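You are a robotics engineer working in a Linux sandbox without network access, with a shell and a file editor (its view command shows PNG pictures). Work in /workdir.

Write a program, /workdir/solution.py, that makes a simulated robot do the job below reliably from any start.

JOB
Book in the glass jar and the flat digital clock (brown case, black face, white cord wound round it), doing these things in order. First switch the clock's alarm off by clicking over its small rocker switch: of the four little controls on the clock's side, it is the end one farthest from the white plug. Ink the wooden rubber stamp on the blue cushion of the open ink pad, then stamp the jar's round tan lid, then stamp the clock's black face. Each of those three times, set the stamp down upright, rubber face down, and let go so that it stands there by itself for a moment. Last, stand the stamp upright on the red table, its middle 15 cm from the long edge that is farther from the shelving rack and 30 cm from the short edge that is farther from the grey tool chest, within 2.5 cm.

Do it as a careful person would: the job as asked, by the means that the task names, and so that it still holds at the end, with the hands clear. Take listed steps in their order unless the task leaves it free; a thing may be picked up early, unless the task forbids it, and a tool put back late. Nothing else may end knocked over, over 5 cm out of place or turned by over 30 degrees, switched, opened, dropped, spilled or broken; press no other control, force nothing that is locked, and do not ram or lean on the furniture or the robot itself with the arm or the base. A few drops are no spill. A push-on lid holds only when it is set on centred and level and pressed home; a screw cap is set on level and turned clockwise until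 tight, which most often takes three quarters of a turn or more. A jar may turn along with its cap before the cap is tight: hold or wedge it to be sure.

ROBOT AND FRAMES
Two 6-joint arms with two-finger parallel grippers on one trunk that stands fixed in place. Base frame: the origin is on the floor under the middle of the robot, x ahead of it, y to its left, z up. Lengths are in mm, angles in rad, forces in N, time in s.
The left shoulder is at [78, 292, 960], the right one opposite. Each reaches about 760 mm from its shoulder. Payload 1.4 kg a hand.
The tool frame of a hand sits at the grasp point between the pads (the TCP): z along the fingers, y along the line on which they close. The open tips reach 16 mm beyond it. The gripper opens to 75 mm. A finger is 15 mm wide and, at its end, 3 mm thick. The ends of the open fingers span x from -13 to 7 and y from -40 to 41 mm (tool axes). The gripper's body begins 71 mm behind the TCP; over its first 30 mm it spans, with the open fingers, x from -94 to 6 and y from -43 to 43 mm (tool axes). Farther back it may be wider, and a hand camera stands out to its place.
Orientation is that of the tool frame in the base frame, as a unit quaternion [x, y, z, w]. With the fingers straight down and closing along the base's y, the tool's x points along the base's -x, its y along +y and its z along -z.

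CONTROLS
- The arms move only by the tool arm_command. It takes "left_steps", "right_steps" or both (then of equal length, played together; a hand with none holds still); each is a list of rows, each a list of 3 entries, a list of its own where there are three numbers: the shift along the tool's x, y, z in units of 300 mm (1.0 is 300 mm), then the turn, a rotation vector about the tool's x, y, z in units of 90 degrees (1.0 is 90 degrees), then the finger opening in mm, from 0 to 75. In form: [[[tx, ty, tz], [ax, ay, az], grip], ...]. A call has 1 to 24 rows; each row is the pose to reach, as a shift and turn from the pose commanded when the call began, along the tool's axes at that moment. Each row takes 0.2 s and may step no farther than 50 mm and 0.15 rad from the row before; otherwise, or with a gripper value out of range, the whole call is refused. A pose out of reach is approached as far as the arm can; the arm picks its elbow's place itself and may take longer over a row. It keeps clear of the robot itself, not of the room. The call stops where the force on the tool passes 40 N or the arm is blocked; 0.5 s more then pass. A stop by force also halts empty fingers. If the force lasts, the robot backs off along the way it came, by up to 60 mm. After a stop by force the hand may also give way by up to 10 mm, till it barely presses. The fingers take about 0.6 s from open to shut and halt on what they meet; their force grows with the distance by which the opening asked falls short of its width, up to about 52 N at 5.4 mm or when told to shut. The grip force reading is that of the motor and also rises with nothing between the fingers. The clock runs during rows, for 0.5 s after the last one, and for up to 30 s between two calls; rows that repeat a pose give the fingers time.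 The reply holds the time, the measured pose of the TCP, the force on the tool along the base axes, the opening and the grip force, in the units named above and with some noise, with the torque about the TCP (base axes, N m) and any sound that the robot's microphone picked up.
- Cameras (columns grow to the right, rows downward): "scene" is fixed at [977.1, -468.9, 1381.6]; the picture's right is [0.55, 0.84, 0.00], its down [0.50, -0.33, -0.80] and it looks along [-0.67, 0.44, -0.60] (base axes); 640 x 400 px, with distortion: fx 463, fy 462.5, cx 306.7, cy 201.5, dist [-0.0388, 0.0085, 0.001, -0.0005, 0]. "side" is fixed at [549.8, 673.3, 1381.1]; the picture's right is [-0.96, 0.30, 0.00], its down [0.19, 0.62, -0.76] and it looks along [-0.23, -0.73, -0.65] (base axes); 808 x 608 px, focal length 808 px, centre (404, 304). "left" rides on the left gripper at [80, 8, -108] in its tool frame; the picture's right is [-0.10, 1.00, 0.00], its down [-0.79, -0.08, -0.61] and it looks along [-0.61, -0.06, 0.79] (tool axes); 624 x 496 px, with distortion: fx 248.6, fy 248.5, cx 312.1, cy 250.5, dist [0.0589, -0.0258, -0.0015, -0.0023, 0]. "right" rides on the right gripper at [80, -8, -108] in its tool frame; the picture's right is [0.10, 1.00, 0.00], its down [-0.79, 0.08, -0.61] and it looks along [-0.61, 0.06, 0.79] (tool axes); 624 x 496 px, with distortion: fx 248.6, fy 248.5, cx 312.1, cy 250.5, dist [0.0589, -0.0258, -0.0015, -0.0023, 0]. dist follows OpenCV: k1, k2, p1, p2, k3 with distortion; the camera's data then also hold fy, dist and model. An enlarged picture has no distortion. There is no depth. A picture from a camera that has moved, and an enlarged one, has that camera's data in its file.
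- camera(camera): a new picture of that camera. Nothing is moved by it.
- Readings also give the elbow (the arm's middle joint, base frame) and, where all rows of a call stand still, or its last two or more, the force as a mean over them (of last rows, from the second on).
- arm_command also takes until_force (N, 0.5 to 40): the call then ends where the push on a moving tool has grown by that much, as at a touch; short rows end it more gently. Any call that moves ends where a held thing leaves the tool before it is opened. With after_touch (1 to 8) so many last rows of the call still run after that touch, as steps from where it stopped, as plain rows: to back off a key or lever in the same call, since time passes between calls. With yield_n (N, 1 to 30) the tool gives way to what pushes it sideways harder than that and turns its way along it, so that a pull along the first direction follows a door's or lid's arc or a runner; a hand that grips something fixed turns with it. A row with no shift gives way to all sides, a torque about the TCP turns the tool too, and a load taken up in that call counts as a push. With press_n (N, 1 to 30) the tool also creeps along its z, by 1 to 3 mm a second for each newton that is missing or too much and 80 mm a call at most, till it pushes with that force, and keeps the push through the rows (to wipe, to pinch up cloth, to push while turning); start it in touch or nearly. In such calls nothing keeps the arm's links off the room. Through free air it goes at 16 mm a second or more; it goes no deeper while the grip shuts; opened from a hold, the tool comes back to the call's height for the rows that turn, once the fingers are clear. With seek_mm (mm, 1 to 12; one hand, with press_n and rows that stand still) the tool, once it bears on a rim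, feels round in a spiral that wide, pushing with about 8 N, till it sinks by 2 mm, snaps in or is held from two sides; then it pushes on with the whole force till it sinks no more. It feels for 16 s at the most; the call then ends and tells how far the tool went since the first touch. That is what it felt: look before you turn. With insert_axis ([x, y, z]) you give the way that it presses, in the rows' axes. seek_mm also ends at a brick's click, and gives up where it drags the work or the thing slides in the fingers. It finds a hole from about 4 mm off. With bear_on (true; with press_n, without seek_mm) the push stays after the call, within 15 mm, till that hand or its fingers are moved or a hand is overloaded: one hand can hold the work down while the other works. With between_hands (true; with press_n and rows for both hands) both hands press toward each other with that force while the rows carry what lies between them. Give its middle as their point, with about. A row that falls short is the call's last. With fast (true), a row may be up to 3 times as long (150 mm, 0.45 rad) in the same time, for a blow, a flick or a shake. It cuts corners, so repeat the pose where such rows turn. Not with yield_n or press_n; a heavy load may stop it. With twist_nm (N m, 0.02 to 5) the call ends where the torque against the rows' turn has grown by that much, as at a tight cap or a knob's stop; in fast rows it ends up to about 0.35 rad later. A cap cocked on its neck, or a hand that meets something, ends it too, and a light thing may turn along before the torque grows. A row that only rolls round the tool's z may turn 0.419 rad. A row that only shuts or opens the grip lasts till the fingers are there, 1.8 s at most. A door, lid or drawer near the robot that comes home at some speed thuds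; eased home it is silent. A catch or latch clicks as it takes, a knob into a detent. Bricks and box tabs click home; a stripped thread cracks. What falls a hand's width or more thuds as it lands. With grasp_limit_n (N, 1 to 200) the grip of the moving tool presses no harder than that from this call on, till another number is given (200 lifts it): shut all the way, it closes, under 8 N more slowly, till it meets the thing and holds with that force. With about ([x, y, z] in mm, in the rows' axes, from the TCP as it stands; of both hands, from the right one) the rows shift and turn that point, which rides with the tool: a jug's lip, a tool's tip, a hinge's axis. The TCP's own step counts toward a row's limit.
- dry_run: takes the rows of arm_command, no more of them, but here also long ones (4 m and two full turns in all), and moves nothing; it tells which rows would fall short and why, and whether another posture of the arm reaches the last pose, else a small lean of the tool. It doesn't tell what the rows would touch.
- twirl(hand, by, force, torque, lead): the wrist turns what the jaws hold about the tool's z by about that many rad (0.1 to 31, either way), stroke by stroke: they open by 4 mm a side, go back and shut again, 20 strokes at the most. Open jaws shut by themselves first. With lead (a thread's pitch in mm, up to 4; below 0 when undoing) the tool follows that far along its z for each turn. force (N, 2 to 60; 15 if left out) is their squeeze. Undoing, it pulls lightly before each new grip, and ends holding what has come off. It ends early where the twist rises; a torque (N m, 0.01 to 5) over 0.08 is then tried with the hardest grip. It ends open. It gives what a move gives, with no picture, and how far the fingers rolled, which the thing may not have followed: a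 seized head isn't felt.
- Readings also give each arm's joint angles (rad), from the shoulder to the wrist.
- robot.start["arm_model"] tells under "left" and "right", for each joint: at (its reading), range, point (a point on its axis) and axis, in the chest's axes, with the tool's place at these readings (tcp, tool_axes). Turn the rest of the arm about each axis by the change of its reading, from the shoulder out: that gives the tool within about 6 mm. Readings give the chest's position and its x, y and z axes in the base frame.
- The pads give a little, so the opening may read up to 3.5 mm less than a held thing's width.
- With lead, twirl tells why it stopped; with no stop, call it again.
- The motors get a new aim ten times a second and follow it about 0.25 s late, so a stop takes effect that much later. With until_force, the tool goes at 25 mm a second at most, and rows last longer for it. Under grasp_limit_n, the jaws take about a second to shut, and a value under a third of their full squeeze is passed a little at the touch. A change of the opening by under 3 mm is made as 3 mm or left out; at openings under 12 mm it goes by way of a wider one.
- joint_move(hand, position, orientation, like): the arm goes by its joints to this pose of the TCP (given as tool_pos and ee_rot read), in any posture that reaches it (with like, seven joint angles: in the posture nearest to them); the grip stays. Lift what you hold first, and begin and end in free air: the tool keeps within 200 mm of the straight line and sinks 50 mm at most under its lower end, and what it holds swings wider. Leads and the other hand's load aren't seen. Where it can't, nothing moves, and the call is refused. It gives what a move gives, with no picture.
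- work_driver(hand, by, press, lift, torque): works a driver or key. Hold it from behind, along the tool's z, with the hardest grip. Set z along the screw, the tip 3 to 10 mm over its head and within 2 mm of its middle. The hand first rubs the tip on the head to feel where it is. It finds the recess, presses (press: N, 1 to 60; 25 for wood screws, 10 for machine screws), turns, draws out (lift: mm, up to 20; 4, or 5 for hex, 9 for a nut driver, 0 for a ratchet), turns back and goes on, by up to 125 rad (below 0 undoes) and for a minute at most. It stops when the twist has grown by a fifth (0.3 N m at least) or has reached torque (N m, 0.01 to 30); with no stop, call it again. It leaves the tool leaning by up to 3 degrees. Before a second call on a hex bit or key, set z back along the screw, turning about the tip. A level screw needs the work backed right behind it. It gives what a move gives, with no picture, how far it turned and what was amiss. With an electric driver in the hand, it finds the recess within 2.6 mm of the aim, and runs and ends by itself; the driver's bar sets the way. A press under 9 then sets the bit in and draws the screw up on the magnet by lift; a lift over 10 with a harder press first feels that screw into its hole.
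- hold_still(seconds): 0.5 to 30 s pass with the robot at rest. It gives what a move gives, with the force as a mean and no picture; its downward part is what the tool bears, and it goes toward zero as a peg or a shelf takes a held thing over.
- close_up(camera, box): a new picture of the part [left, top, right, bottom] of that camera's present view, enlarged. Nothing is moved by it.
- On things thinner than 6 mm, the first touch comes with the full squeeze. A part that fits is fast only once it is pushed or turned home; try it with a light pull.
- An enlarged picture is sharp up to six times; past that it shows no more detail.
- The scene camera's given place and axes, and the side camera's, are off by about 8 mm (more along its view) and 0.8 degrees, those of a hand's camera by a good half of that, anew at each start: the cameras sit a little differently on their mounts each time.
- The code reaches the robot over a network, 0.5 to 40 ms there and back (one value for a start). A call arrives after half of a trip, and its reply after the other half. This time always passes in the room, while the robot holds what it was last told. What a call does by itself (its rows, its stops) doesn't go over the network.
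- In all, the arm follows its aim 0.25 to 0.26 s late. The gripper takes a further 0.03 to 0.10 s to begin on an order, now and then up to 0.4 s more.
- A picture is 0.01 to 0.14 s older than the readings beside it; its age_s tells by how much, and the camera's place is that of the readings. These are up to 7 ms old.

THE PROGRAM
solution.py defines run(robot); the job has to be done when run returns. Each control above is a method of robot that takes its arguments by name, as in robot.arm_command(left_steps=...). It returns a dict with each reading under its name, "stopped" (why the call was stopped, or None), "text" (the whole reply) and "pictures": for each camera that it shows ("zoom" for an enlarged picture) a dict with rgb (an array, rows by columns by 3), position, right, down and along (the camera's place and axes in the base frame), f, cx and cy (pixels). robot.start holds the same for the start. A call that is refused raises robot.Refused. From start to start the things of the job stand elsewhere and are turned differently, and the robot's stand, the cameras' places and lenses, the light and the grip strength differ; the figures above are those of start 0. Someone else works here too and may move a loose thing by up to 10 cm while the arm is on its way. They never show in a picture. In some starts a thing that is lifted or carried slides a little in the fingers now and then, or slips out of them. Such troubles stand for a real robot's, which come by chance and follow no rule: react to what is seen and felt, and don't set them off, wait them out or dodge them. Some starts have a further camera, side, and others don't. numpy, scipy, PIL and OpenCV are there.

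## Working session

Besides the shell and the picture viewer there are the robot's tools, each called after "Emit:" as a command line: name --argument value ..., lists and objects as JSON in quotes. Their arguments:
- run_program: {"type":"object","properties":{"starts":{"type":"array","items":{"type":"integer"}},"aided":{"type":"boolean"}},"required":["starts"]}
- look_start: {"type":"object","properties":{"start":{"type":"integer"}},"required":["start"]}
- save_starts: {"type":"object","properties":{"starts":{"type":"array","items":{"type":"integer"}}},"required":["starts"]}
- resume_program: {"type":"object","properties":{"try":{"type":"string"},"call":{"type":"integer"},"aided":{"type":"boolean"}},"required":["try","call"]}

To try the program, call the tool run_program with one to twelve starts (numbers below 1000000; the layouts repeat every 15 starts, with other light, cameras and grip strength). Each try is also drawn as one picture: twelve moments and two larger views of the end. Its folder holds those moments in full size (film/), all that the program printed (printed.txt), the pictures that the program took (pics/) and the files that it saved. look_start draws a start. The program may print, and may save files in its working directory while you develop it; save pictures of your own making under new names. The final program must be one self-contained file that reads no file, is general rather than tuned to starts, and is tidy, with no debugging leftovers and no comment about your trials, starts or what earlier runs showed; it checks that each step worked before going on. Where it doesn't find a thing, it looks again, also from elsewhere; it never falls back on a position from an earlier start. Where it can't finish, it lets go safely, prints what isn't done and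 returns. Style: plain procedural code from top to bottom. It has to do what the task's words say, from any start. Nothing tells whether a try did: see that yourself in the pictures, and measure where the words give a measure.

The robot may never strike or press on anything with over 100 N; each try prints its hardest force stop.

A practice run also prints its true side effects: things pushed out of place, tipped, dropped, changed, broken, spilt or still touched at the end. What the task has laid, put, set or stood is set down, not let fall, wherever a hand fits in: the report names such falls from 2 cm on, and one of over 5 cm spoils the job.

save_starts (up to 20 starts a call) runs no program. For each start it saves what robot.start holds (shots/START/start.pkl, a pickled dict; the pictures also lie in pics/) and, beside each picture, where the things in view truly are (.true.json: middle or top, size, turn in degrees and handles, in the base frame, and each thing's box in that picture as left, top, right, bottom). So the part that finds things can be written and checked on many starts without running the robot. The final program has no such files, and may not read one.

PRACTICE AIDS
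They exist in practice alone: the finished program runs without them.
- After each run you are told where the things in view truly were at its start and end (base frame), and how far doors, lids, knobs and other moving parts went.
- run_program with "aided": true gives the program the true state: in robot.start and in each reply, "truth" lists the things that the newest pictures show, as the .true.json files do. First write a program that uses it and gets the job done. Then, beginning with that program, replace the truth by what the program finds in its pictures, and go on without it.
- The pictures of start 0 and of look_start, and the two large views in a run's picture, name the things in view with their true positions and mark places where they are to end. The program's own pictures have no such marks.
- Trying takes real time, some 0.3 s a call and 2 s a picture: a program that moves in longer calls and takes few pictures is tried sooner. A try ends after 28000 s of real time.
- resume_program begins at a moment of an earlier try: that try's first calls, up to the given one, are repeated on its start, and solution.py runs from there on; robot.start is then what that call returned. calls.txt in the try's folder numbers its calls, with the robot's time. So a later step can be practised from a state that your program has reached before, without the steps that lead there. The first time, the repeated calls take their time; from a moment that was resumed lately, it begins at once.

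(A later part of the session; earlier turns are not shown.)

```bash
cd /workdir; cat src/1_head.py src/2_vision.py
```

```text
"""Switch the clock's alarm off, ink the stamp, stamp the jar's lid and the clock, and stand the stamp on its spot.

The left arm does the job, guided by its own camera. Things are found by fitting their known outlines to a picture.
Poses are 4 x 4 matrices in the base frame; a thing's origin is the middle of its foot. Lengths are in mm.
"""
import cv2
import numpy as np
from scipy.spatial.transform import Rotation
import pickle, time, traceback  # DBG

UP = np.array([0., 0., 1.])
LENS = np.array([80., 8., -107.6])
FINGER = np.array([[-31.7, .3, -21.5], [-17.6, 0, -1.1], [-3.5, -.2, 13.5], [5.9, 0, 14.3], [10.7, 0, 8.7],
                   [8.2, 2.1, 11.4], [8, 4.2, 1], [7.6, 7, -13.4], [9.4, 12.7, -31.4]])
OPEN = 75
STIFFNESS = np.array([80., 80., 80., 80., 20., 10., 10.])
KNOB = np.array([0., 0., 61.5])
TOPS = dict(table=0., pad=14., jar=90., clock=47.)
CONTROLS = (55.2, 21.2, -7.1, -39.6)
PANEL = 122.
GRASP = np.array([-3., 0., -2.])
FINGERTIP = np.array([-4.5, 0., 15.])
ROCKER = np.array([-32., PANEL + 8, 26.])
LANE = np.array([-12., 65., 0.])
LOOKOUTS = [((430, 80, 1000), 15), ((340, 160, 960), 40), ((290, 190, 1010), 5), ((400, 260, 990), 20), ((360, 20, 990), 20)]

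LOG = open('log.txt', 'w') if __name__ != 'lib' else None  # DBG
TAPE = []  # DBG
def log(*a):  # DBG
    with np.printoptions(precision=1, suppress=True, linewidth=200):  # DBG
        print(*[round(float(x), 2) if isinstance(x, (float, np.floating)) else x for x in a], file=LOG, flush=True)  # DBG
def brief(T):  # DBG
    return '(%.1f %.1f %.1f yaw %.1f lean %.1f)' % (*T[:3, 3], np.degrees(yaw_of(T)), np.degrees(lean_of(T)))  # DBG


# Geometry

def pose(place=(0, 0, 0), turn=(0, 0, 0)):
    T = np.eye(4)
    T[:3, :3], T[:3, 3] = cv2.Rodrigues(np.array(turn, float))[0], place
    return T


def apply(T, points):
    return np.asarray(points) @ T[:3, :3].T + T[:3, 3]


def inverse(T):
    return np.linalg.inv(T)


def nudged(T, x):
    """T shifted by x[:3] and turned about its own origin by x[3:], both in the base's axes."""
    return pose(T[:3, 3] + x[:3], x[3:]) @ pose(-T[:3, 3]) @ T


def turn_of(T):
    return Rotation.from_matrix(T[:3, :3]).as_rotvec()


def yaw_of(T):
    return np.arctan2(T[1, 0], T[0, 0])


def lean_of(T):
    return np.arccos(np.clip(T[2, 2], -1, 1))


def distance(A, B):
    return np.linalg.norm(A[:3, 3] - B[:3, 3])


def unit(v):
    return v / (np.linalg.norm(v, axis=-1, keepdims=True) + 1e-12)


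def ramp(x, zero, one):
    return np.clip((x - zero) / (one - zero), 0, 1)


def solve(misfit, x, spread, scale, rounds=3):
    """Robust least squares on pixel misfits, with x expected within `spread` of zero."""
    for _ in range(rounds):
        r = misfit(x)
        J = np.column_stack([(misfit(x + d) - r) / d.sum() for d in np.diag(spread * 1e-4)])
        weight = .25 / (1 + (r / scale) ** 2) ** 2
        x = x - np.linalg.solve(J.T @ (J * weight[:, None]) + np.diag(spread ** -2.), J.T @ (weight * r) + x / spread ** 2)
    return x


# Shapes: for each thing, groups of convex parts with the colour that fills them

def lathe(*profile):
    a = np.linspace(0, 2 * np.pi, 36, endpoint=False)
    return np.vstack([np.c_[r * np.cos(a), r * np.sin(a), 0 * a + z] for r, z in profile])


def rectangle(x0, x1, y0, y1, z):
    return np.array([[x0, y0, z], [x0, y1, z], [x1, y1, z], [x1, y0, z]], float)


def block(x0, x1, y0, y1, z0, z1):
    return np.vstack([rectangle(x0, x1, y0, y1, z0), rectangle(x0, x1, y0, y1, z1)])


def rounded(corners, radius):
    return np.vstack([corners + d for d in lathe((radius, 0))[::3]])


BALL = lathe(*[(15.9 * np.sin(a), KNOB[2] + 15.9 * np.cos(a)) for a in np.linspace(0, 2.4, 13)], (7.3, 36))
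SHAPES = dict(
    stamp=[('wood', [rounded(block(-27.3, 27.3, -11.5, 11.5, 6, 16.5), 3), lathe((8.3, 16.5), (7.3, 36)), BALL])],
    jar=[('wood', [lathe((34.7, 75), (34.7, 88.5), (33.2, 90))])],
    pad=[('blue', [rectangle(-50, 50, -31.3, 31.3, 14)])],
    table=[('table', [rectangle(0, 1578, -911, 0, 0)])],
    clock=[('brown', [block(-88.5, 89.5, -124, PANEL, 0, 50)]),
           ('not brown', [rectangle(-80.4, 73.2, -113, 116, 49.5)]),
           ('display', [rectangle(-15.3, 36, -77, 81, 47.3)]),
           ('not brown', [block(x - w, x + w, PANEL, PANEL + 4.5, 26 - h, 26 + h)
                          for x, w, h in zip(CONTROLS, (4.5, 4.5, 4.5, 9.5), (4.5, 4.5, 4.5, 6))])])
CORDS = [[(-88, 76), (-60, 93), (-30, 97), (15, 99)], [(-88, 45), (-40, 42), (20, 28), (60, 23), (88, 27)],
         [(-88, 16), (-30, 20), (20, 29), (88, 34)], [(-88, -10), (-30, -1), (30, 6), (88, 11)]]
PLUG = [(15, 94), (15, 104), (57, 114), (57, 85)]
BULK = [('pad', block(-56, 56, -109, 109, 0, 16)), ('jar', block(-35, 35, -35, 35, 0, 90)),
        ('clock', block(-95, 95, -124, 126, 0, 58)), ('clock', block(15, 72, 85, 114, 0, 65)),
        ('stamp', block(-31, 31, -16, 16, 0, 18)), ('stamp', block(-16, 16, -16, 16, 0, 78))]
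SOLE = np.array([[x, y, 0.] for x in (-30, 0, 30) for y in (-15, 15)])
HAND = np.array([[x, y, z] for xs, ys, zs in (((-6, 7), (-41, -20, 0, 20, 41), (16,)), ((-30, 10), (-52, -26, 0, 26, 52), (-30,)),
                                              ((-94, -45, 8), (-62, -30, 0, 30, 62), (-71, -101, -150)),
                                              ((60, 80), (-14, 8, 30), (-95, -125)), ((97,), (-14, 8, 30), (-97, -118)))
                 for x in xs for y in ys for z in zs], float)


# Pictures

def grey_gains(rgb):
    pixels = cv2.blur(rgb, (5, 5))[::4, ::4].reshape(-1, 3).astype(float)
    pixels, gains = pixels[(pixels.max(1) < 245) & (pixels.max(1) > 60)], np.ones(3)
    for limit in (.35, .2, .12):
        grey = pixels[np.ptp(pixels * gains, axis=1) < limit * (pixels * gains).max(1)]
        if len(grey) > 50:
            gains = 1 / np.median(grey / grey.mean(1, keepdims=True), 0)
    return gains


def read_pose(reply, hand='left'):
    return pose(reply[hand + '_tool_pos'], Rotation.from_quat(reply[hand + '_ee_rot']).as_rotvec())


def make_view(job, picture):
    """A picture with its camera, and maps of how well each pixel matches the colours of the things."""
    image = cv2.GaussianBlur(picture['rgb'].astype(np.float32), (0, 0), .8) * np.float32(job['gains'] / 255)
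    hue, sat, value = cv2.split(cv2.cvtColor(image, cv2.COLOR_RGB2HSV))
    hue = (hue + 60) % 360 - 60

    def band(a, b, c, d, dull, rich):
        return ramp(hue, a, b) * ramp(hue, d, c) * ramp(sat, dull, rich) * ramp(value, .04, .08)

    view = {'image': image, 'value': value, 'table': band(-35, -25, 11, 15, .08, .2), 'wood': band(19, 24, 52, 60, .15, .3),
            'blue': band(195, 205, 238, 248, .2, .4), 'display': band(-25, -18, -2, 4, .4, .6),
            'brown': band(7, 12, 25, 30, .2, .33), 'white': ramp(value, .45, .6) * ramp(sat, .25, .15),
            'read': read_pose(job['reply']), 'mount': np.eye(4), 'grip': job['reply']['left_grip_width'],
            'f': np.array([picture['f'], picture.get('fy', picture['f'])]), 'c': np.array([picture['cx'], picture['cy']]),
            'dist': np.array(picture.get('dist', np.zeros(5)), float)}
    view['not brown'] = 1 - view['brown']
    view['mount'][:3, :3] = view['read'][:3, :3].T @ np.column_stack([picture['right'], picture['down'], picture['along']])
    seat_view(job, view)
    return view


def seat_view(job, view):
    """Place the view's camera by the hand's calibration, and mark what the gripper hides."""
    view['mount'][:3, 3] = job['lens']
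    view['tool'] = view['read'] @ job['twist']
    view['camera'] = view['tool'] @ view['mount']
    view['hidden'] = np.zeros(view['value'].shape, np.uint8)
    cover(view, view['tool'], [block(-94, 6, -62, 62, -95, -71)])
    for side in (1, -1):
        finger = np.r_[FINGER, block(-45, 10, 0, 24, -71, -60)] + [0, view['grip'] / 2, 0]
        cover(view, view['tool'], [finger * [1, side, 1]])


def cover(view, T, parts):
    for part in parts:
        hull = cv2.convexHull(np.clip(project(view, apply(T, part)), -5000, 5000).astype(np.int32))
        cv2.fillConvexPoly(view['hidden'], hull, 1)
        cv2.polylines(view['hidden'], [hull], True, 1, 5)


def project(view, points, camera=None):
    camera = view['camera'] if camera is None else camera
    d = (np.atleast_2d(points) - camera[:3, 3]) @ camera[:3, :3]
    x, y = (d[:, :2] / np.maximum(d[:, 2:], .01)).T
    k1, k2, p1, p2 = view['dist'][:4]
    r2 = np.minimum(x * x + y * y, 3)
    s = 1 + k1 * r2 + k2 * r2 * r2
    return np.c_[x * s + 2 * p1 * x * y + p2 * (r2 + 2 * x * x), y * s + p1 * (r2 + 2 * y * y) + 2 * p2 * x * y] * view['f'] + view['c']


def on_plane(view, pixels, z):
    lens = np.array([[view['f'][0], 0, view['c'][0]], [0, view['f'][1], view['c'][1]], [0, 0, 1]])
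    xy = cv2.undistortPoints(np.asarray(pixels, float).reshape(-1, 1, 2), lens, view['dist']).reshape(-1, 2)
    rays, eye = np.c_[xy, np.ones(len(xy))] @ view['camera'][:3, :3].T, view['camera'][:3, 3]
    return eye + rays * min(z - eye[2], -1) / np.minimum(rays[:, 2:], -1e-3)


def sample(image, pixels, outside=None):
    pixels = np.clip(pixels, -9999, 9999).astype(np.float32)
    border = dict(borderMode=cv2.BORDER_REPLICATE) if outside is None else dict(borderValue=outside)
    return cv2.remap(image, pixels[..., 0], pixels[..., 1], cv2.INTER_LINEAR, **border)


def in_sight(view, pixels):
    return sample(view['hidden'], pixels[None], 1)[0] == 0


# Fitting outlines to a picture

def outline(view, T, parts):
    """Points along the silhouette of the parts (in the thing's frame), with their outward directions in the picture."""
    eye = apply(inverse(T), view['camera'][:3, 3])
    ahead = unit(unit(np.vstack(parts) - eye).mean(0))
    right = unit(np.cross(ahead, [.3, .2, .9]))
    axes = np.c_[right, np.cross(ahead, right), ahead]

    def flat(points):
        d = (points - eye) @ axes
        return d[:, :2] / np.maximum(d[:, 2:], 1)

    loops = [P[cv2.convexHull(flat(P).astype(np.float32), returnPoints=False).ravel()] if np.ptp(P[:, 2]) else P for P in parts]
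    found = []
    for loop in loops:
        closed = np.r_[loop, loop[:1]]
        way = np.r_[0, np.cumsum(np.linalg.norm(np.diff(closed, axis=0), axis=1))]
        dense = np.column_stack([np.interp(np.arange(0, way[-1], max(.3, way[-1] / 3000)), way, column) for column in closed.T])
        pixels = project(view, apply(T, dense))
        steps = np.diff(pixels, axis=0)
        keep = np.diff(np.r_[0, np.cumsum(np.linalg.norm(steps, axis=1)) // 3]) > 0
        keep &= np.linalg.norm(dense[:-1] - eye, axis=1) < 800
        points, outward = dense[:-1][keep], unit(steps[keep])[:, ::-1] * [1, -1]
        keep = np.ones(len(points), bool)
        for other in loops:
            if other is not loop:
                corners = flat(other)
                out = unit(np.roll(corners, -1, 0) - corners)[:, ::-1] * [1, -1]
                keep &= (flat(points) @ out.T - (corners * out).sum(1)).max(1) > -1e-3
        found.append(np.c_[points, outward][keep])
    return np.hsplit(np.vstack(found), [3])


def find_edges(view, inside, pixels, outward, reach):
    """Where, along each outward direction, the colour `inside` ends at a sharp edge; and whether it does."""
    k, rows = np.arange(-reach - 3, reach + 4.), np.arange(len(pixels))
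    line = pixels[:, None] + k[:, None] * outward[:, None]
    match, colour = sample(inside, line), sample(view['image'], line)
    slope = np.linalg.norm(colour[:, 2:] - colour[:, :-2], axis=2)
    drop = (match[:, :-6] + match[:, 1:-5] - match[:, 5:-1] - match[:, 6:]) / 2
    best = (np.clip(drop, 0, 1) * np.sqrt(slope[:, 2:-2]) * (1 - .4 * (k[3:-3] / reach) ** 2)).argmax(1)
    near = slope[rows[:, None], best[:, None] + np.arange(5)]
    near = (near - near.min(1, keepdims=True)) ** 2 + 1e-12
    offset = k[best + 3] + near @ np.arange(-2, 3) / near.sum(1)
    return pixels + offset[:, None] * outward, drop[rows, best] > .4


def match_outline(view, kind, T, reach):
    """The thing's visible outline points, their directions and the edges found for them, and how many were looked for."""
    eye, found, sought = apply(inverse(T), view['camera'][:3, 3]), [np.zeros((0, 7))], 0
    for colour, parts in SHAPES[kind]:
        from_above = np.ptp(parts[0][:, 2]) > 0 or eye[2] - parts[0][0, 2] > 25
        if not from_above or (kind == 'clock' and len(parts) > 1 and eye[1] < PANEL + 40):
            continue
        points, outward = outline(view, T, parts)
        pixels = project(view, apply(T, points))
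        if not len(points):
            continue
        keep = in_sight(view, pixels + 3 * outward) & in_sight(view, pixels - 3 * outward)
        if kind == 'stamp':
            keep &= (points[:, 2] > 7) | (abs(points[:, 0]) > 27)    # a white label covers one long side
        if keep.any():
            edges, ok = find_edges(view, view[colour], pixels[keep], outward[keep], reach)
            found.append(np.c_[points[keep], outward[keep], edges][ok & in_sight(view, edges)])
            sought += keep.sum()
    return np.vstack(found), sought


def edge_misfit(view, matches, T, camera=None):
    return ((project(view, apply(T, matches[:, :3]), camera) - matches[:, 5:]) * matches[:, 3:5]).sum(1)


def fit(view, kind, guess, spread, reaches=(14, 9, 5, 3, 3)):
    """The pose near `guess` that suits the picture best, with the count and share of outline points that agree."""
    x = np.zeros(6)
    for reach in reaches:
        matches, sought = match_outline(view, kind, nudged(guess, x), reach)
        if len(matches) < 10:
            return dict(pose=guess, count=0, share=0., kind=kind)
        x = solve(lambda x: edge_misfit(view, matches, nudged(guess, x)), x, np.array(spread, float), max(1.2, reach / 2))
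    agree = abs(edge_misfit(view, matches, nudged(guess, x))) < 1.5
    if kind == 'table' and (abs(matches[agree, :2]) > 1).sum(0).min() < 25:
        agree[:] = False    # one edge alone does not fix the corner
    return dict(pose=nudged(guess, x), count=agree.sum(), share=agree.sum() / sought, kind=kind, view=view, matches=matches[agree])


def best_fit(view, kind, guesses, spread):
    """The best fit from any of the guesses, or None if even that is not convincing."""
    fits = [fit(view, kind, guess, spread) for guess in guesses]
    for f in sorted(fits, key=lambda f: -f['count'] * f['share'])[:1]:  # DBG
        log('   fit', kind, len(fits), brief(f['pose']), f['count'], f['share'])  # DBG
        TAPE.append(('fit', view.get('n'), kind, f['pose'], f['count'], f['share']))  # DBG
    fits = [f for f in fits if f['count'] >= 20 and f['share'] >= dict(table=.4, clock=.5).get(kind, .6)]
    return max(fits, key=lambda f: f['count'] * f['share'], default=None)


# First guesses

def blobs(view, colour, z, least, most):
    """Middles, on the plane z, of the patches of a colour whose area is between `least` and `most` square mm."""
    mask = cv2.morphologyEx(np.uint8((view[colour] > .5) & (view['hidden'] == 0)), cv2.MORPH_OPEN, np.ones((3, 3)))
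    _, _, stats, middles = cv2.connectedComponentsWithStats(mask)
    found = []
    for pixels, middle in zip(stats[1:, cv2.CC_STAT_AREA], middles[1:]):
        place = on_plane(view, middle, z)[0]
        depth = (place - view['camera'][:3, 3]) @ view['camera'][:3, 2]
        if depth < 700 and least < pixels * (depth / view['f'][0]) ** 2 < most:
            found.append((pixels, place))
    return [place for _, place in sorted(found, key=lambda f: -f[0])[:5]]


def table_guesses(view, z):
    """The table's corner at which the robot stands: x runs along its long edge, to the robot's left."""
    mask = cv2.morphologyEx(np.uint8((view['table'] > .5) & (view['hidden'] == 0)), cv2.MORPH_OPEN, np.ones((7, 7)))
    patches = cv2.findContours(mask, cv2.RETR_EXTERNAL, cv2.CHAIN_APPROX_NONE)[0]
    if not patches:
        return []
    rim = on_plane(view, max(patches, key=cv2.contourArea), z)
    rim = rim[np.linalg.norm(rim - view['camera'][:3, 3], axis=1) < 700]
    if len(rim) < 50:
        return []
    hull = cv2.approxPolyDP(cv2.convexHull(np.float32(rim[:, :2])), 6, True)[:, 0]
    guesses = []
    for side in sorted(np.roll(hull, -1, 0) - hull, key=lambda s: -np.hypot(*s))[:5]:
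        axes = pose(turn=UP * (np.arctan2(side[1], side[0]) % (np.pi / 2)))
        local = rim @ axes[:3, :3]
        guesses.append(axes @ pose((local[:, 0].min(), local[:, 1].max(), z)))
    return guesses


def clock_guesses(view, z):
    """Matches of a drawing of the clock's top against the picture, as seen from straight above."""
    step, half = 4, 40
    origin = np.r_[view['camera'][:2, 3] - 600, z + 50]
    grid = origin + step * np.dstack([*np.meshgrid(np.arange(300), np.arange(300)), np.zeros((300, 300))])
    pixels = project(view, grid.reshape(-1, 3)).reshape(300, 300, 2)
    layers = np.dstack([view['brown'], view['display'], view['white']]) * (view['hidden'] == 0)[..., None]
    seen = sample(np.float32(layers), pixels, 0)
    matches = []
    for yaw in np.radians(np.arange(0, 360, 6)):
        def cells(points):
            flat = np.array(points, float)[:, :2] @ pose(turn=UP * yaw)[:2, :2].T
            return np.int32(np.round(flat / step + half))

        drawing = np.zeros((2 * half + 1, 2 * half + 1, 3), np.float32)
        for (_, parts), colour in zip(SHAPES['clock'], ((1, 0, 0), (-.3, -.3, -.1), (0, 1, 0))):
            cv2.fillConvexPoly(drawing, cells(parts[0][:4]), colour)
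        cv2.polylines(drawing, [cells(cord) for cord in CORDS], False, (0, 0, 1))
        cv2.fillConvexPoly(drawing, cells(PLUG), (0, 0, 1))
        _, score, _, cell = cv2.minMaxLoc(cv2.matchTemplate(seen, drawing, cv2.TM_CCORR))
        matches.append((score, pose(np.r_[origin[:2] + step * (np.array(cell) + half), z], UP * yaw)))
    return [T for _, T in sorted(matches, key=lambda m: -m[0])[:4]]


def guesses_for(view, kind, z):
    """Rough upright poses at which a thing may stand on the level z."""
    if kind in ('table', 'clock'):
        return table_guesses(view, z) if kind == 'table' else clock_guesses(view, z)
    colour, height, least, most, yaws = dict(stamp=('wood', 35, 700, 5000, 4), jar=('wood', 85, 1200, 9000, 1),
                                             pad=('blue', 14, 1000, 11000, 6))[kind]
    return [pose(place - UP * height, UP * np.pi * k / yaws)
            for place in blobs(view, colour, z + height, least, most) for k in range(yaws)]


# Calibration of the hand

def calibrate_lens(job, views):
    """Where the camera sits on the gripper, from the outlines of the open fingers."""
    points, onward = [], []
    for side in (1, -1):
        rim = ((FINGER + [0, OPEN / 2, 0]) * [1, side, 1])[::side]
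        for a, b in zip(rim, rim[1:]):
            points += [a + (b - a) * (k + .5) / 6 for k in range(6)]
            onward += [a + (b - a) * (k + .6) / 6 for k in range(6)]
    points, x, first = np.array(points), np.zeros(3), views[0]
    for reach in (16, 10, 6, 3):
        camera = pose(LENS + x, turn_of(first['mount']))
        pixels = project(first, points, camera)
        outward = unit(project(first, np.array(onward), camera) - pixels)[:, ::-1] * [1, -1]
        matches = []
        for view in views:
            shade = np.percentile(sample(view['value'], (pixels - 5 * outward)[None]), 40)
            edges, ok = find_edges(view, ramp(view['value'], shade + .17, shade + .07), pixels, outward, reach)
            matches.append(np.c_[points, outward, edges][ok])
        matches = np.vstack(matches)
        x = solve(lambda x: edge_misfit(first, matches, np.eye(4), pose(LENS + x, turn_of(camera))), x, np.full(3, 6.), max(1, reach / 3))
    log('lens', x, len(matches), (abs(edge_misfit(first, matches, np.eye(4), pose(LENS + x, turn_of(camera)))) < 1.5).sum())  # DBG
    job['lens'] = LENS + x


def calibrate_hand(job, views, sightings):
    """How the hand is truly turned against its readings, the table's height and the things' places, from several views."""
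    first = {s['kind']: s['pose'] for s in sorted(sightings, key=lambda s: s['count'])}
    kinds = list(first)
    spread = np.array([.1] * 3 + [40] + [40, 40, .3] * len(kinds) + ([2.5] * 3 + [.007] * 3) * len(views))

    def unpack(x):
        places = {kind: pose((*(first[kind][:2, 3] + d[:2]), job['level'] + x[3]), UP * (yaw_of(first[kind]) + d[2]))
                  for kind, d in zip(kinds, x[4:].reshape(-1, 3))}
        slack = x[4 + 3 * len(kinds):].reshape(-1, 6)
        return places, {id(v): nudged(v['tool'] @ pose(turn=x[:3]), d) @ v['mount'] for v, d in zip(views, slack)}

    def misfit(x):
        places, cameras = unpack(x)
        parts = []
        for s in sightings:
            flip = np.pi * round((yaw_of(s['pose']) - yaw_of(first[s['kind']])) / np.pi)
            parts.append(edge_misfit(s['view'], s['matches'], places[s['kind']] @ pose(turn=UP * flip), cameras[id(s['view'])]))
        return np.concatenate(parts)

    x = np.zeros(len(spread))
    for scale in (40, 10, 3, 1.5):
        x = solve(misfit, x, spread, scale)
    log('hand', np.degrees(x[:3]), job['level'] + x[3], (abs(misfit(x)) < 1.5).mean(), x[4 + 3 * len(kinds):].reshape(-1, 6)[:, :3].ravel())  # DBG
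    job['places'].update(unpack(x)[0])
    job['twist'], job['level'] = job['twist'] @ pose(turn=x[:3]), job['level'] + x[3]
```

```bash
cd /workdir; cat src/3_arm.py src/4_job.py; cat build.py
```

```text
# The arm

def hand_pose(job):
    return read_pose(job['reply']) @ job['twist']


def hand_at(place, heading, tilt, point=(0, 0, 0)):
    """The hand with its tool point at `place`, its fingers closing level and tilted from straight down toward the heading."""
    return pose(place, UP * heading) @ pose(turn=(0, np.pi - tilt, 0)) @ pose(-np.array(point, float))


def bearing(job, place):
    """The heading in which the arm points straight at a place."""
    x, y = place[:2] - apply(job['chest'], job['model']['point'][0])[:2]
    return np.arctan2(y, x)


def heading_of(hand):
    return np.arctan2(-hand[0, 1], hand[1, 1])


def backed(hand, back, up):
    heading = heading_of(hand)
    return pose((-back * np.cos(heading), -back * np.sin(heading), up)) @ hand


def arm_at(job, angles):
    """The hand's pose at these joint angles, and how each joint shifts and turns it."""
    model, T, lines = job['model'], job['chest'], []
    for point, axis, change in zip(np.array(model['point']), unit(np.array(model['axis'])), np.subtract(angles, model['at'])):
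        lines.append((apply(T, point), T[:3, :3] @ axis))
        T = T @ pose(point, axis * change) @ pose(-point)
    home = pose(model['tcp'])
    home[:3, :3] = np.transpose(model['tool_axes'])
    T, (pivots, axes) = T @ home @ job['twist'], np.transpose(lines, (1, 0, 2))
    return T, np.c_[np.cross(axes, T[:3, 3] - pivots), axes].T


def reach_margin(job, hand):
    """How far (rad) the joints stay from their limits and the elbow from straight with the hand there; -1 out of reach."""
    angles, limits, scale = np.array(job['model']['at']), np.array(job['model']['range']), np.repeat([1, 200], 3)
    limits[3, 0] = .3
    for _ in range(25):
        T, J = arm_at(job, angles)
        error, J = np.r_[hand[:3, 3] - T[:3, 3], turn_of(hand @ inverse(T))] * scale, J * scale[:, None]
        if np.linalg.norm(error) < 1:
            return np.minimum(angles - limits[:, 0], limits[:, 1] - angles)[J.any(0)].min()
        step = J.T @ np.linalg.solve(J @ J.T + 25 * np.eye(6), error)
        angles = np.clip(angles + step / max(1, abs(step).max() / .5), *limits.T)
    return -1


def leaning(job, force):
    """The pose to command so that the soft joints add this force at the fingertips, which stay where they are."""
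    hand, J = hand_pose(job), arm_at(job, job['reply']['left_joint angles'])[1]
    torques = J.T @ np.r_[force, np.cross(hand[:3, :3] @ FINGERTIP, force)] / 1000
    return nudged(hand, J @ (torques / STIFFNESS))


def ground_under(job, points, margin=0., ignore=()):
    """The height of whatever stands under each point."""
    ground = np.full(len(points), job['level'])
    for kind, corners in BULK:
        if kind in job['places'] and kind not in ignore:
            flat = pose(job['places'][kind][:3, 3] * [1, 1, 0], UP * yaw_of(job['places'][kind]))
            box, local = apply(inverse(flat) @ job['places'][kind], corners), apply(inverse(flat), points)
            over = ((local > box.min(0) - margin) & (local < box.max(0) + margin))[:, :2].all(1)
            ground[over] = np.maximum(ground[over], box[:, 2].max())
    return ground


def headroom(job, hand, ignore=(), load=None):
    """The least height of the hand, and of a stamp that it carries, over what is under them."""
    points = apply(hand, HAND if load is None else np.r_[HAND, apply(load, SOLE)])
    return (points[:, 2] - ground_under(job, points, 10., ignore)).min()


def between(A, B, share):
    step = inverse(A) @ B
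    return A @ pose(step[:3, 3] * share, turn_of(step) * share)


def command(job, rows, hand='left', **options):
    job['reply'] = job['robot'].arm_command(**{hand + '_steps': rows}, **options)
    TAPE.append(('cmd', hand, rows[-1], {k: v for k, v in job['reply'].items() if k != 'pictures'}))  # DBG
    odd = [l for l in job['reply']['text'].split('\n') if not l.startswith(('left', 'right', 'time', 'chest'))]  # DBG
    if odd or job['reply']['stopped']:  # DBG
        log('   !!', odd, job['reply']['stopped'])  # DBG
    job['calls'] = job.get('calls', 0) + 1  # DBG


def rows_for(step, grip, pace):
    """Rows for a straight move with a gentle start and end, at most 23 of them; and whether they go the whole way."""
    shift, turn = step[:3, 3], turn_of(step)
    count = int(max(np.linalg.norm(shift) / pace, np.linalg.norm(turn) / .09)) + 1
    s = np.arange(1, min(count, 23) + 1) / min(count, 23)
    shares = s * s * (3 - 2 * s) * min(1, 23 / count)
    return [[list(shift * k / 300), list(turn * k / (np.pi / 2)), grip] for k in shares], count <= 23


def move(job, goal, pace=28., **options):
    """Move the hand straight to a pose. Returns False if the move was stopped."""
    while True:
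        rows, whole = rows_for(inverse(read_pose(job['reply'])) @ goal @ inverse(job['twist']), job['grip'], pace)
        command(job, rows, **options)
        log('  move %d' % len(rows), brief(goal @ pose(turn=(0, np.pi, 0))), 'err', hand_pose(job)[:3, 3] - goal[:3, 3], np.degrees(turn_of(hand_pose(job) @ inverse(goal))), 'F', np.array(job['reply']['left_wrist_force']), 'w', job['reply']['left_grip_width'], 't', job['reply']['time'], '#', job['calls'])  # DBG
        if whole or job['reply']['stopped']:
            return not job['reply']['stopped']


def settle(job, goal, within=1.5, pace=15.):
    """Move to a pose, then take up what the soft joints left over."""
    for _ in range(6):
        if not move(job, goal, pace):
            return False
        if distance(hand_pose(job), goal) < within:
            break
    return distance(hand_pose(job), goal) < within + 3


def set_grip(job, opening, **options):
    job['grip'] = opening
    command(job, [[[0, 0, 0], [0, 0, 0], opening]] * 2, **options)
    log('  grip', opening, job['reply']['left_grip_width'], job['reply']['left_finger_force'], 'at', hand_pose(job)[:3, 3], 'F', np.array(job['reply']['left_wrist_force']))  # DBG


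def within_reach(job, hand):
    """The pose, drawn toward the shoulder as far as it takes to reach it."""
    heading = bearing(job, hand[:3, 3])
    for back in (0, 20, 40, 70, 100, 140, -20, -50):
        drawn = pose((-back * np.cos(heading), -back * np.sin(heading), 0)) @ hand
        if reach_margin(job, drawn) > .05:
            return drawn
    return hand


def travel(job, goal, ignore=()):
    """Move the hand to a pose by the lowest way that passes clear of everything."""
    start, ways = hand_pose(job), []

    def room(hand):
        return headroom(job, hand, ignore, job['held'])

    wanted = min(15., room(start) - 1, room(goal) - 1)
    for rise in (None, 0, 25, 50, 80, 120, 170):
        way = [start, goal]
        if rise is not None:
            top = max(start[2, 3], goal[2, 3]) + rise
            way[1:1] = [within_reach(job, pose(UP * (top - T[2, 3])) @ T) for T in way if top > T[2, 3] + 5]
        least = min(room(between(A, B, k)) - (wanted if min(distance(between(A, B, k), T) for T in (start, goal)) < 30 else 15.)
                    for A, B in zip(way, way[1:]) for k in np.linspace(0, 1, 25))
        ways.append((least, way))
        if least >= 0:
            break
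    log(' travel', len(ways), [round(w[0]) for w in ways])  # DBG
    return all(move(job, T) for T in max(ways, key=lambda w: w[0])[1][1:])


def park_right_arm(job):
    """Raise the right hand and take it to its own side."""
    start = read_pose(job['reply'], 'right')
    for goal in (pose(UP * max(0, 1000 - start[2, 3])) @ start, hand_at(np.array([270., -440., 1010.]), 0., 0.)):
        while distance(read_pose(job['reply'], 'right'), goal) > 40:
            rows, whole = rows_for(inverse(read_pose(job['reply'], 'right')) @ goal, OPEN, 28.)
            command(job, rows, 'right')
            if whole or job['reply']['stopped']:
                break


# Looking

def look(job, box=None):
    """A new view from the hand's camera, or an enlarged one of a box in it."""
    if box is None:
        view = make_view(job, job['robot'].camera(camera='left')['pictures']['left'])
    else:
        view = make_view(job, job['robot'].close_up(camera='left', box=box)['pictures']['zoom'])
    job['calls'] = job.get('calls', 0) + 1  # DBG
    job['n'] = view['n'] = job.get('n', 0) + 1  # DBG
    log('  look', view['n'], '#', job['calls'])  # DBG
    TAPE.append(('view', view['n'], job['calls'], {k: v for k, v in job['reply'].items() if k != 'pictures'}, {k: job[k] for k in ('gains', 'lens', 'twist', 'level', 'held')}, dict(job['places'])))  # DBG
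    return view


def go_to_lookout(job, number):
    place, tilt = LOOKOUTS[number]
    place = np.array(place, float)
    travel(job, hand_at(place, bearing(job, place), np.radians(tilt)))


def survey(job):
    """Calibrate the hand and find all the things, from as many lookouts as it takes."""
    views = [make_view(job, job['reply']['pictures']['left'])]
    park_right_arm(job)
    for number in range(len(LOOKOUTS)):
        go_to_lookout(job, number)
        views.append(look(job))
        if number == 0:
            continue
        calibrate_lens(job, views)
        for kinds, spread in ((['table', 'pad', 'jar', 'stamp'], [30, 30, 25, .07, .07, .5]), (list(SHAPES), [30, 30, 6, .015, .015, .5])):
            for view in views:
                seat_view(job, view)
            sightings = [best_fit(view, kind, guesses_for(view, kind, job['level']), spread) for view in views for kind in kinds]
            if any(sightings):
                calibrate_hand(job, views, [s for s in sightings if s])
        log('survey', {k: brief(T) for k, T in job['places'].items()})  # DBG
        if len(job['places']) == len(SHAPES):
            return
    raise RuntimeError('not found: ' + ', '.join(kind for kind in SHAPES if kind not in job['places']))


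def follow(job, view, kind):
    """Update a thing's place from a picture, if it is still about where it was."""
    found = best_fit(view, kind, [job['places'][kind]], [8, 8, 4, .012, .012, .08])
    if found:
        job['places'][kind] = pose(found['pose'][:3, 3], UP * yaw_of(found['pose']))
    return found


def follow_held(job, view):
    """Update how the stamp sits in the fingers, and hide it from the fits of other things."""
    found = best_fit(view, 'stamp', [view['tool'] @ job['held']], [4, 4, 4, .15, .15, .15])
    if found:
        job['held'] = inverse(view['tool']) @ found['pose']
        cover(view, found['pose'], SHAPES['stamp'][0][1] + [BULK[-2][1]])
        log('   held knob', apply(job['held'], KNOB), 'turn', np.degrees(turn_of(pose(turn=-UP * yaw_of(found['pose'])) @ found['pose'])))  # DBG
    return found


# The steps

def zoom_rocker(job):
    view = look(job)
    x, y = project(view, apply(job['places']['clock'], ROCKER))[0]
    look(job, [int(x) - 52, int(y) - 41, int(x) + 52, int(y) + 41])


def switch_alarm_off(job):
    def press_pose(back, up=0.):
        clock = job['places']['clock']
        return backed(hand_at(apply(clock, ROCKER), yaw_of(clock) - np.radians(68), np.radians(50), FINGERTIP), back, up)

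    set_grip(job, 0)
    travel(job, press_pose(50, 60))
    follow(job, look(job), 'clock')
    zoom_rocker(job)
    settle(job, press_pose(30), 3)
    follow(job, look(job), 'clock')
    settle(job, press_pose(8), 2)
    follow(job, look(job), 'clock')
    settle(job, press_pose(5), 1.5)
    first = job['places']['clock']
    way = np.array([np.cos(heading_of(press_pose(0))), np.sin(heading_of(press_pose(0))), 0])
    follow(job, look(job), 'clock')
    settle(job, press_pose(2), 1.2)
    for k in range(14):
        follow(job, look(job), 'clock')
        tip = apply(inverse(job['places']['clock']) @ hand_pose(job), FINGERTIP) - ROCKER
        log('  tip', k, tip, np.array(job['reply']['left_wrist_force']) @ job['places']['clock'][:3, :3], apply(inverse(first) @ hand_pose(job), FINGERTIP) - ROCKER, np.degrees(turn_of(inverse(press_pose(0)) @ hand_pose(job))), [(t['now'], t['pivot']) for t in job['reply'].get('truth', []) if t['name'] == 'alarm switch'])  # DBG
        if apply(inverse(first) @ hand_pose(job), FINGERTIP)[1] - ROCKER[1] < -10 or 'click' in job['reply']['text']:
            break
        move(job, leaning(job, 1.2 * way))
    move(job, leaning(job, -1.2 * k * way))
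    move(job, press_pose(30))
    settle(job, press_pose(50, 60), 5)
    follow(job, look(job), 'clock')
    zoom_rocker(job)
    set_grip(job, OPEN)


def spot_on(job, kind):
    """Where the stamp is to stand on a thing, with its long side along x."""
    place = dict(clock=LANE, table=np.array([300., -150., 0.])).get(kind, 0) + UP * TOPS[kind]
    return job['places'][kind] @ pose(place)


def wrap(angle, period):
    return (angle + period / 2) % period - period / 2


def peek(hand):
    """A pose from which the camera sees past the carried stamp to where it is to go."""
    return backed(hand, 45 + 110 * max(0, np.pi - lean_of(hand) - .8), 55)


def plan_carry(job, kind):
    """A grasp of the stamp that also reaches the spot on `kind`: its heading and tilt, and the stamp's yaw there."""
    stamp, spot = job['places']['stamp'], spot_on(job, kind)
    knob, plans = apply(stamp, KNOB), []
    ahead, there = bearing(job, knob), bearing(job, spot[:3, 3])
    for tilt in np.radians(np.arange(30, 66, 3)):
        for swing in np.radians(np.arange(-70, 71, 10)):
            if kind in ('pad', 'clock'):
                swings = [wrap(yaw_of(spot) - yaw_of(stamp) + ahead + swing - there, np.pi)]
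            else:
                swings = np.radians(np.arange(-50, 51, 10))
            for swing_there in swings:
                yaw = yaw_of(stamp) + there + swing_there - ahead - swing
                cost = swing ** 2 + swing_there ** 2 + 2 * (tilt - .7) ** 2
                if kind == 'jar':
                    lane = spot_on(job, 'clock')
                    cost += .7 * wrap(yaw_of(lane) - bearing(job, lane[:3, 3]) - yaw + there, np.pi) ** 2
                plans.append((cost, ahead + swing, tilt, yaw))
    plans.sort()
    for margin, room in ((.3, 15), (.1, 8)):
        for _, heading, tilt, yaw in plans:
            take = hand_at(knob, heading, tilt, GRASP)
            give = pose(spot[:3, 3], UP * yaw) @ inverse(stamp) @ take
            if min(headroom(job, T, ['stamp']) for T in (take, give)) > room and all(
                    reach_margin(job, T) > margin for T in (backed(give, 0, 15), backed(take, 0, 20), peek(give), give, take @ pose(UP * -60))):
                log('plan', kind, np.degrees([heading - ahead, tilt, yaw, wrap(heading_of(give) - there, 2 * np.pi)]), margin)  # DBG
                return heading, tilt, yaw
    raise RuntimeError('no grasp of the stamp reaches the ' + kind)


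def pick_up(job, heading, tilt):
    def grasp(back):
        return hand_at(apply(job['places']['stamp'], KNOB), heading, tilt, GRASP) @ pose(UP * -back)

    travel(job, grasp(65))
    follow(job, look(job), 'stamp')
    settle(job, grasp(20), 3)
    follow(job, look(job), 'stamp')
    settle(job, grasp(0))
    follow(job, look(job), 'stamp')  # DBG
    set_grip(job, 0, grasp_limit_n=30)
    job['held'] = inverse(hand_pose(job)) @ job['places'].pop('stamp')
    follow_held(job, look(job))  # DBG
    move(job, backed(hand_pose(job), 0, 25), 10)
    follow_held(job, look(job))


def set_down(job, kind, yaw):
    def landing():
        stamp = hand_pose(job) @ job['held']
        hand = pose(turn=UP * (yaw - yaw_of(stamp))) @ hand_pose(job)
        hand = hand_at(np.zeros(3), heading_of(hand), tilt)
        sole = apply(hand @ job['held'], SOLE)
        return pose(spot_on(job, kind)[:3, 3] - np.r_[sole[:, :2].mean(0), sole[:, 2].min()]) @ hand

    tilt = np.pi - lean_of(hand_pose(job))
    travel(job, peek(landing()))
    view = look(job)
    follow_held(job, view)
    if kind != 'table':
        follow(job, view, kind)
    settle(job, backed(landing(), 0, 15), 3)
    view = look(job)
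    follow_held(job, view)
    if kind != 'table':
        follow(job, view, kind)
    settle(job, backed(landing(), 0, 7), 2)
    goal = landing()
    for k in range(7):
        gap = hand_pose(job)[2, 3] - goal[2, 3]
        move(job, backed(goal, 0, gap - 2))
        log('  gap', hand_pose(job)[2, 3] - goal[2, 3], job['reply']['left_wrist_force'][2])  # DBG
    follow_held(job, look(job))
    job['places']['stamp'], job['held'] = hand_pose(job) @ job['held'], None
    set_grip(job, OPEN)
    move(job, hand_pose(job) @ pose(UP * -65), 15)
    job['reply'] = job['robot'].hold_still(seconds=2)
    job['calls'] += 1  # DBG
    follow(job, look(job), 'stamp')
    log('STOOD', kind, (inverse(spot_on(job, kind)) @ job['places']['stamp'])[:3, 3], [(t['centre'], t['yaw'], t['tilt']) for t in job['reply'].get('truth', []) if t['name'] == 'rubber stamp'])  # DBG


def run(robot):
    start = robot.start
    job = dict(robot=robot, reply=start, model=start['arm_model']['left'], chest=pose(start['chest position']),
               gains=grey_gains(start['pictures']['left']['rgb']), lens=LENS, twist=np.eye(4), level=760.,
               places={}, held=None, grip=OPEN)
    try:
        survey(job)
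        switch_alarm_off(job)
        return  # DBG
        for kind in ('pad', 'jar', 'clock', 'table'):
            heading, tilt, yaw = plan_carry(job, kind)
            pick_up(job, heading, tilt)
            set_down(job, kind, yaw)
        go_to_lookout(job, 2)
        look(job)  # DBG
    except Exception:  # DBG
        log(traceback.format_exc()); print(traceback.format_exc()[-600:])  # DBG
    finally:  # DBG
        pickle.dump(TAPE, open('tape.pkl', 'wb'))  # DBG
"""python3 build.py dev|final"""
import glob,sys,re
src=''.join(open(f).read() for f in sorted(glob.glob('/workdir/src/*.py')))
if sys.argv[1]=='final':
    src=''.join(l for l in src.splitlines(True) if not l.rstrip().endswith('# DBG'))
    src=re.sub(r'\n{4,}','\n\n\n',src)
compile(src,'solution.py','exec')
open('/workdir/solution.py','w').write(src);print(len(src.splitlines()),'lines')
```

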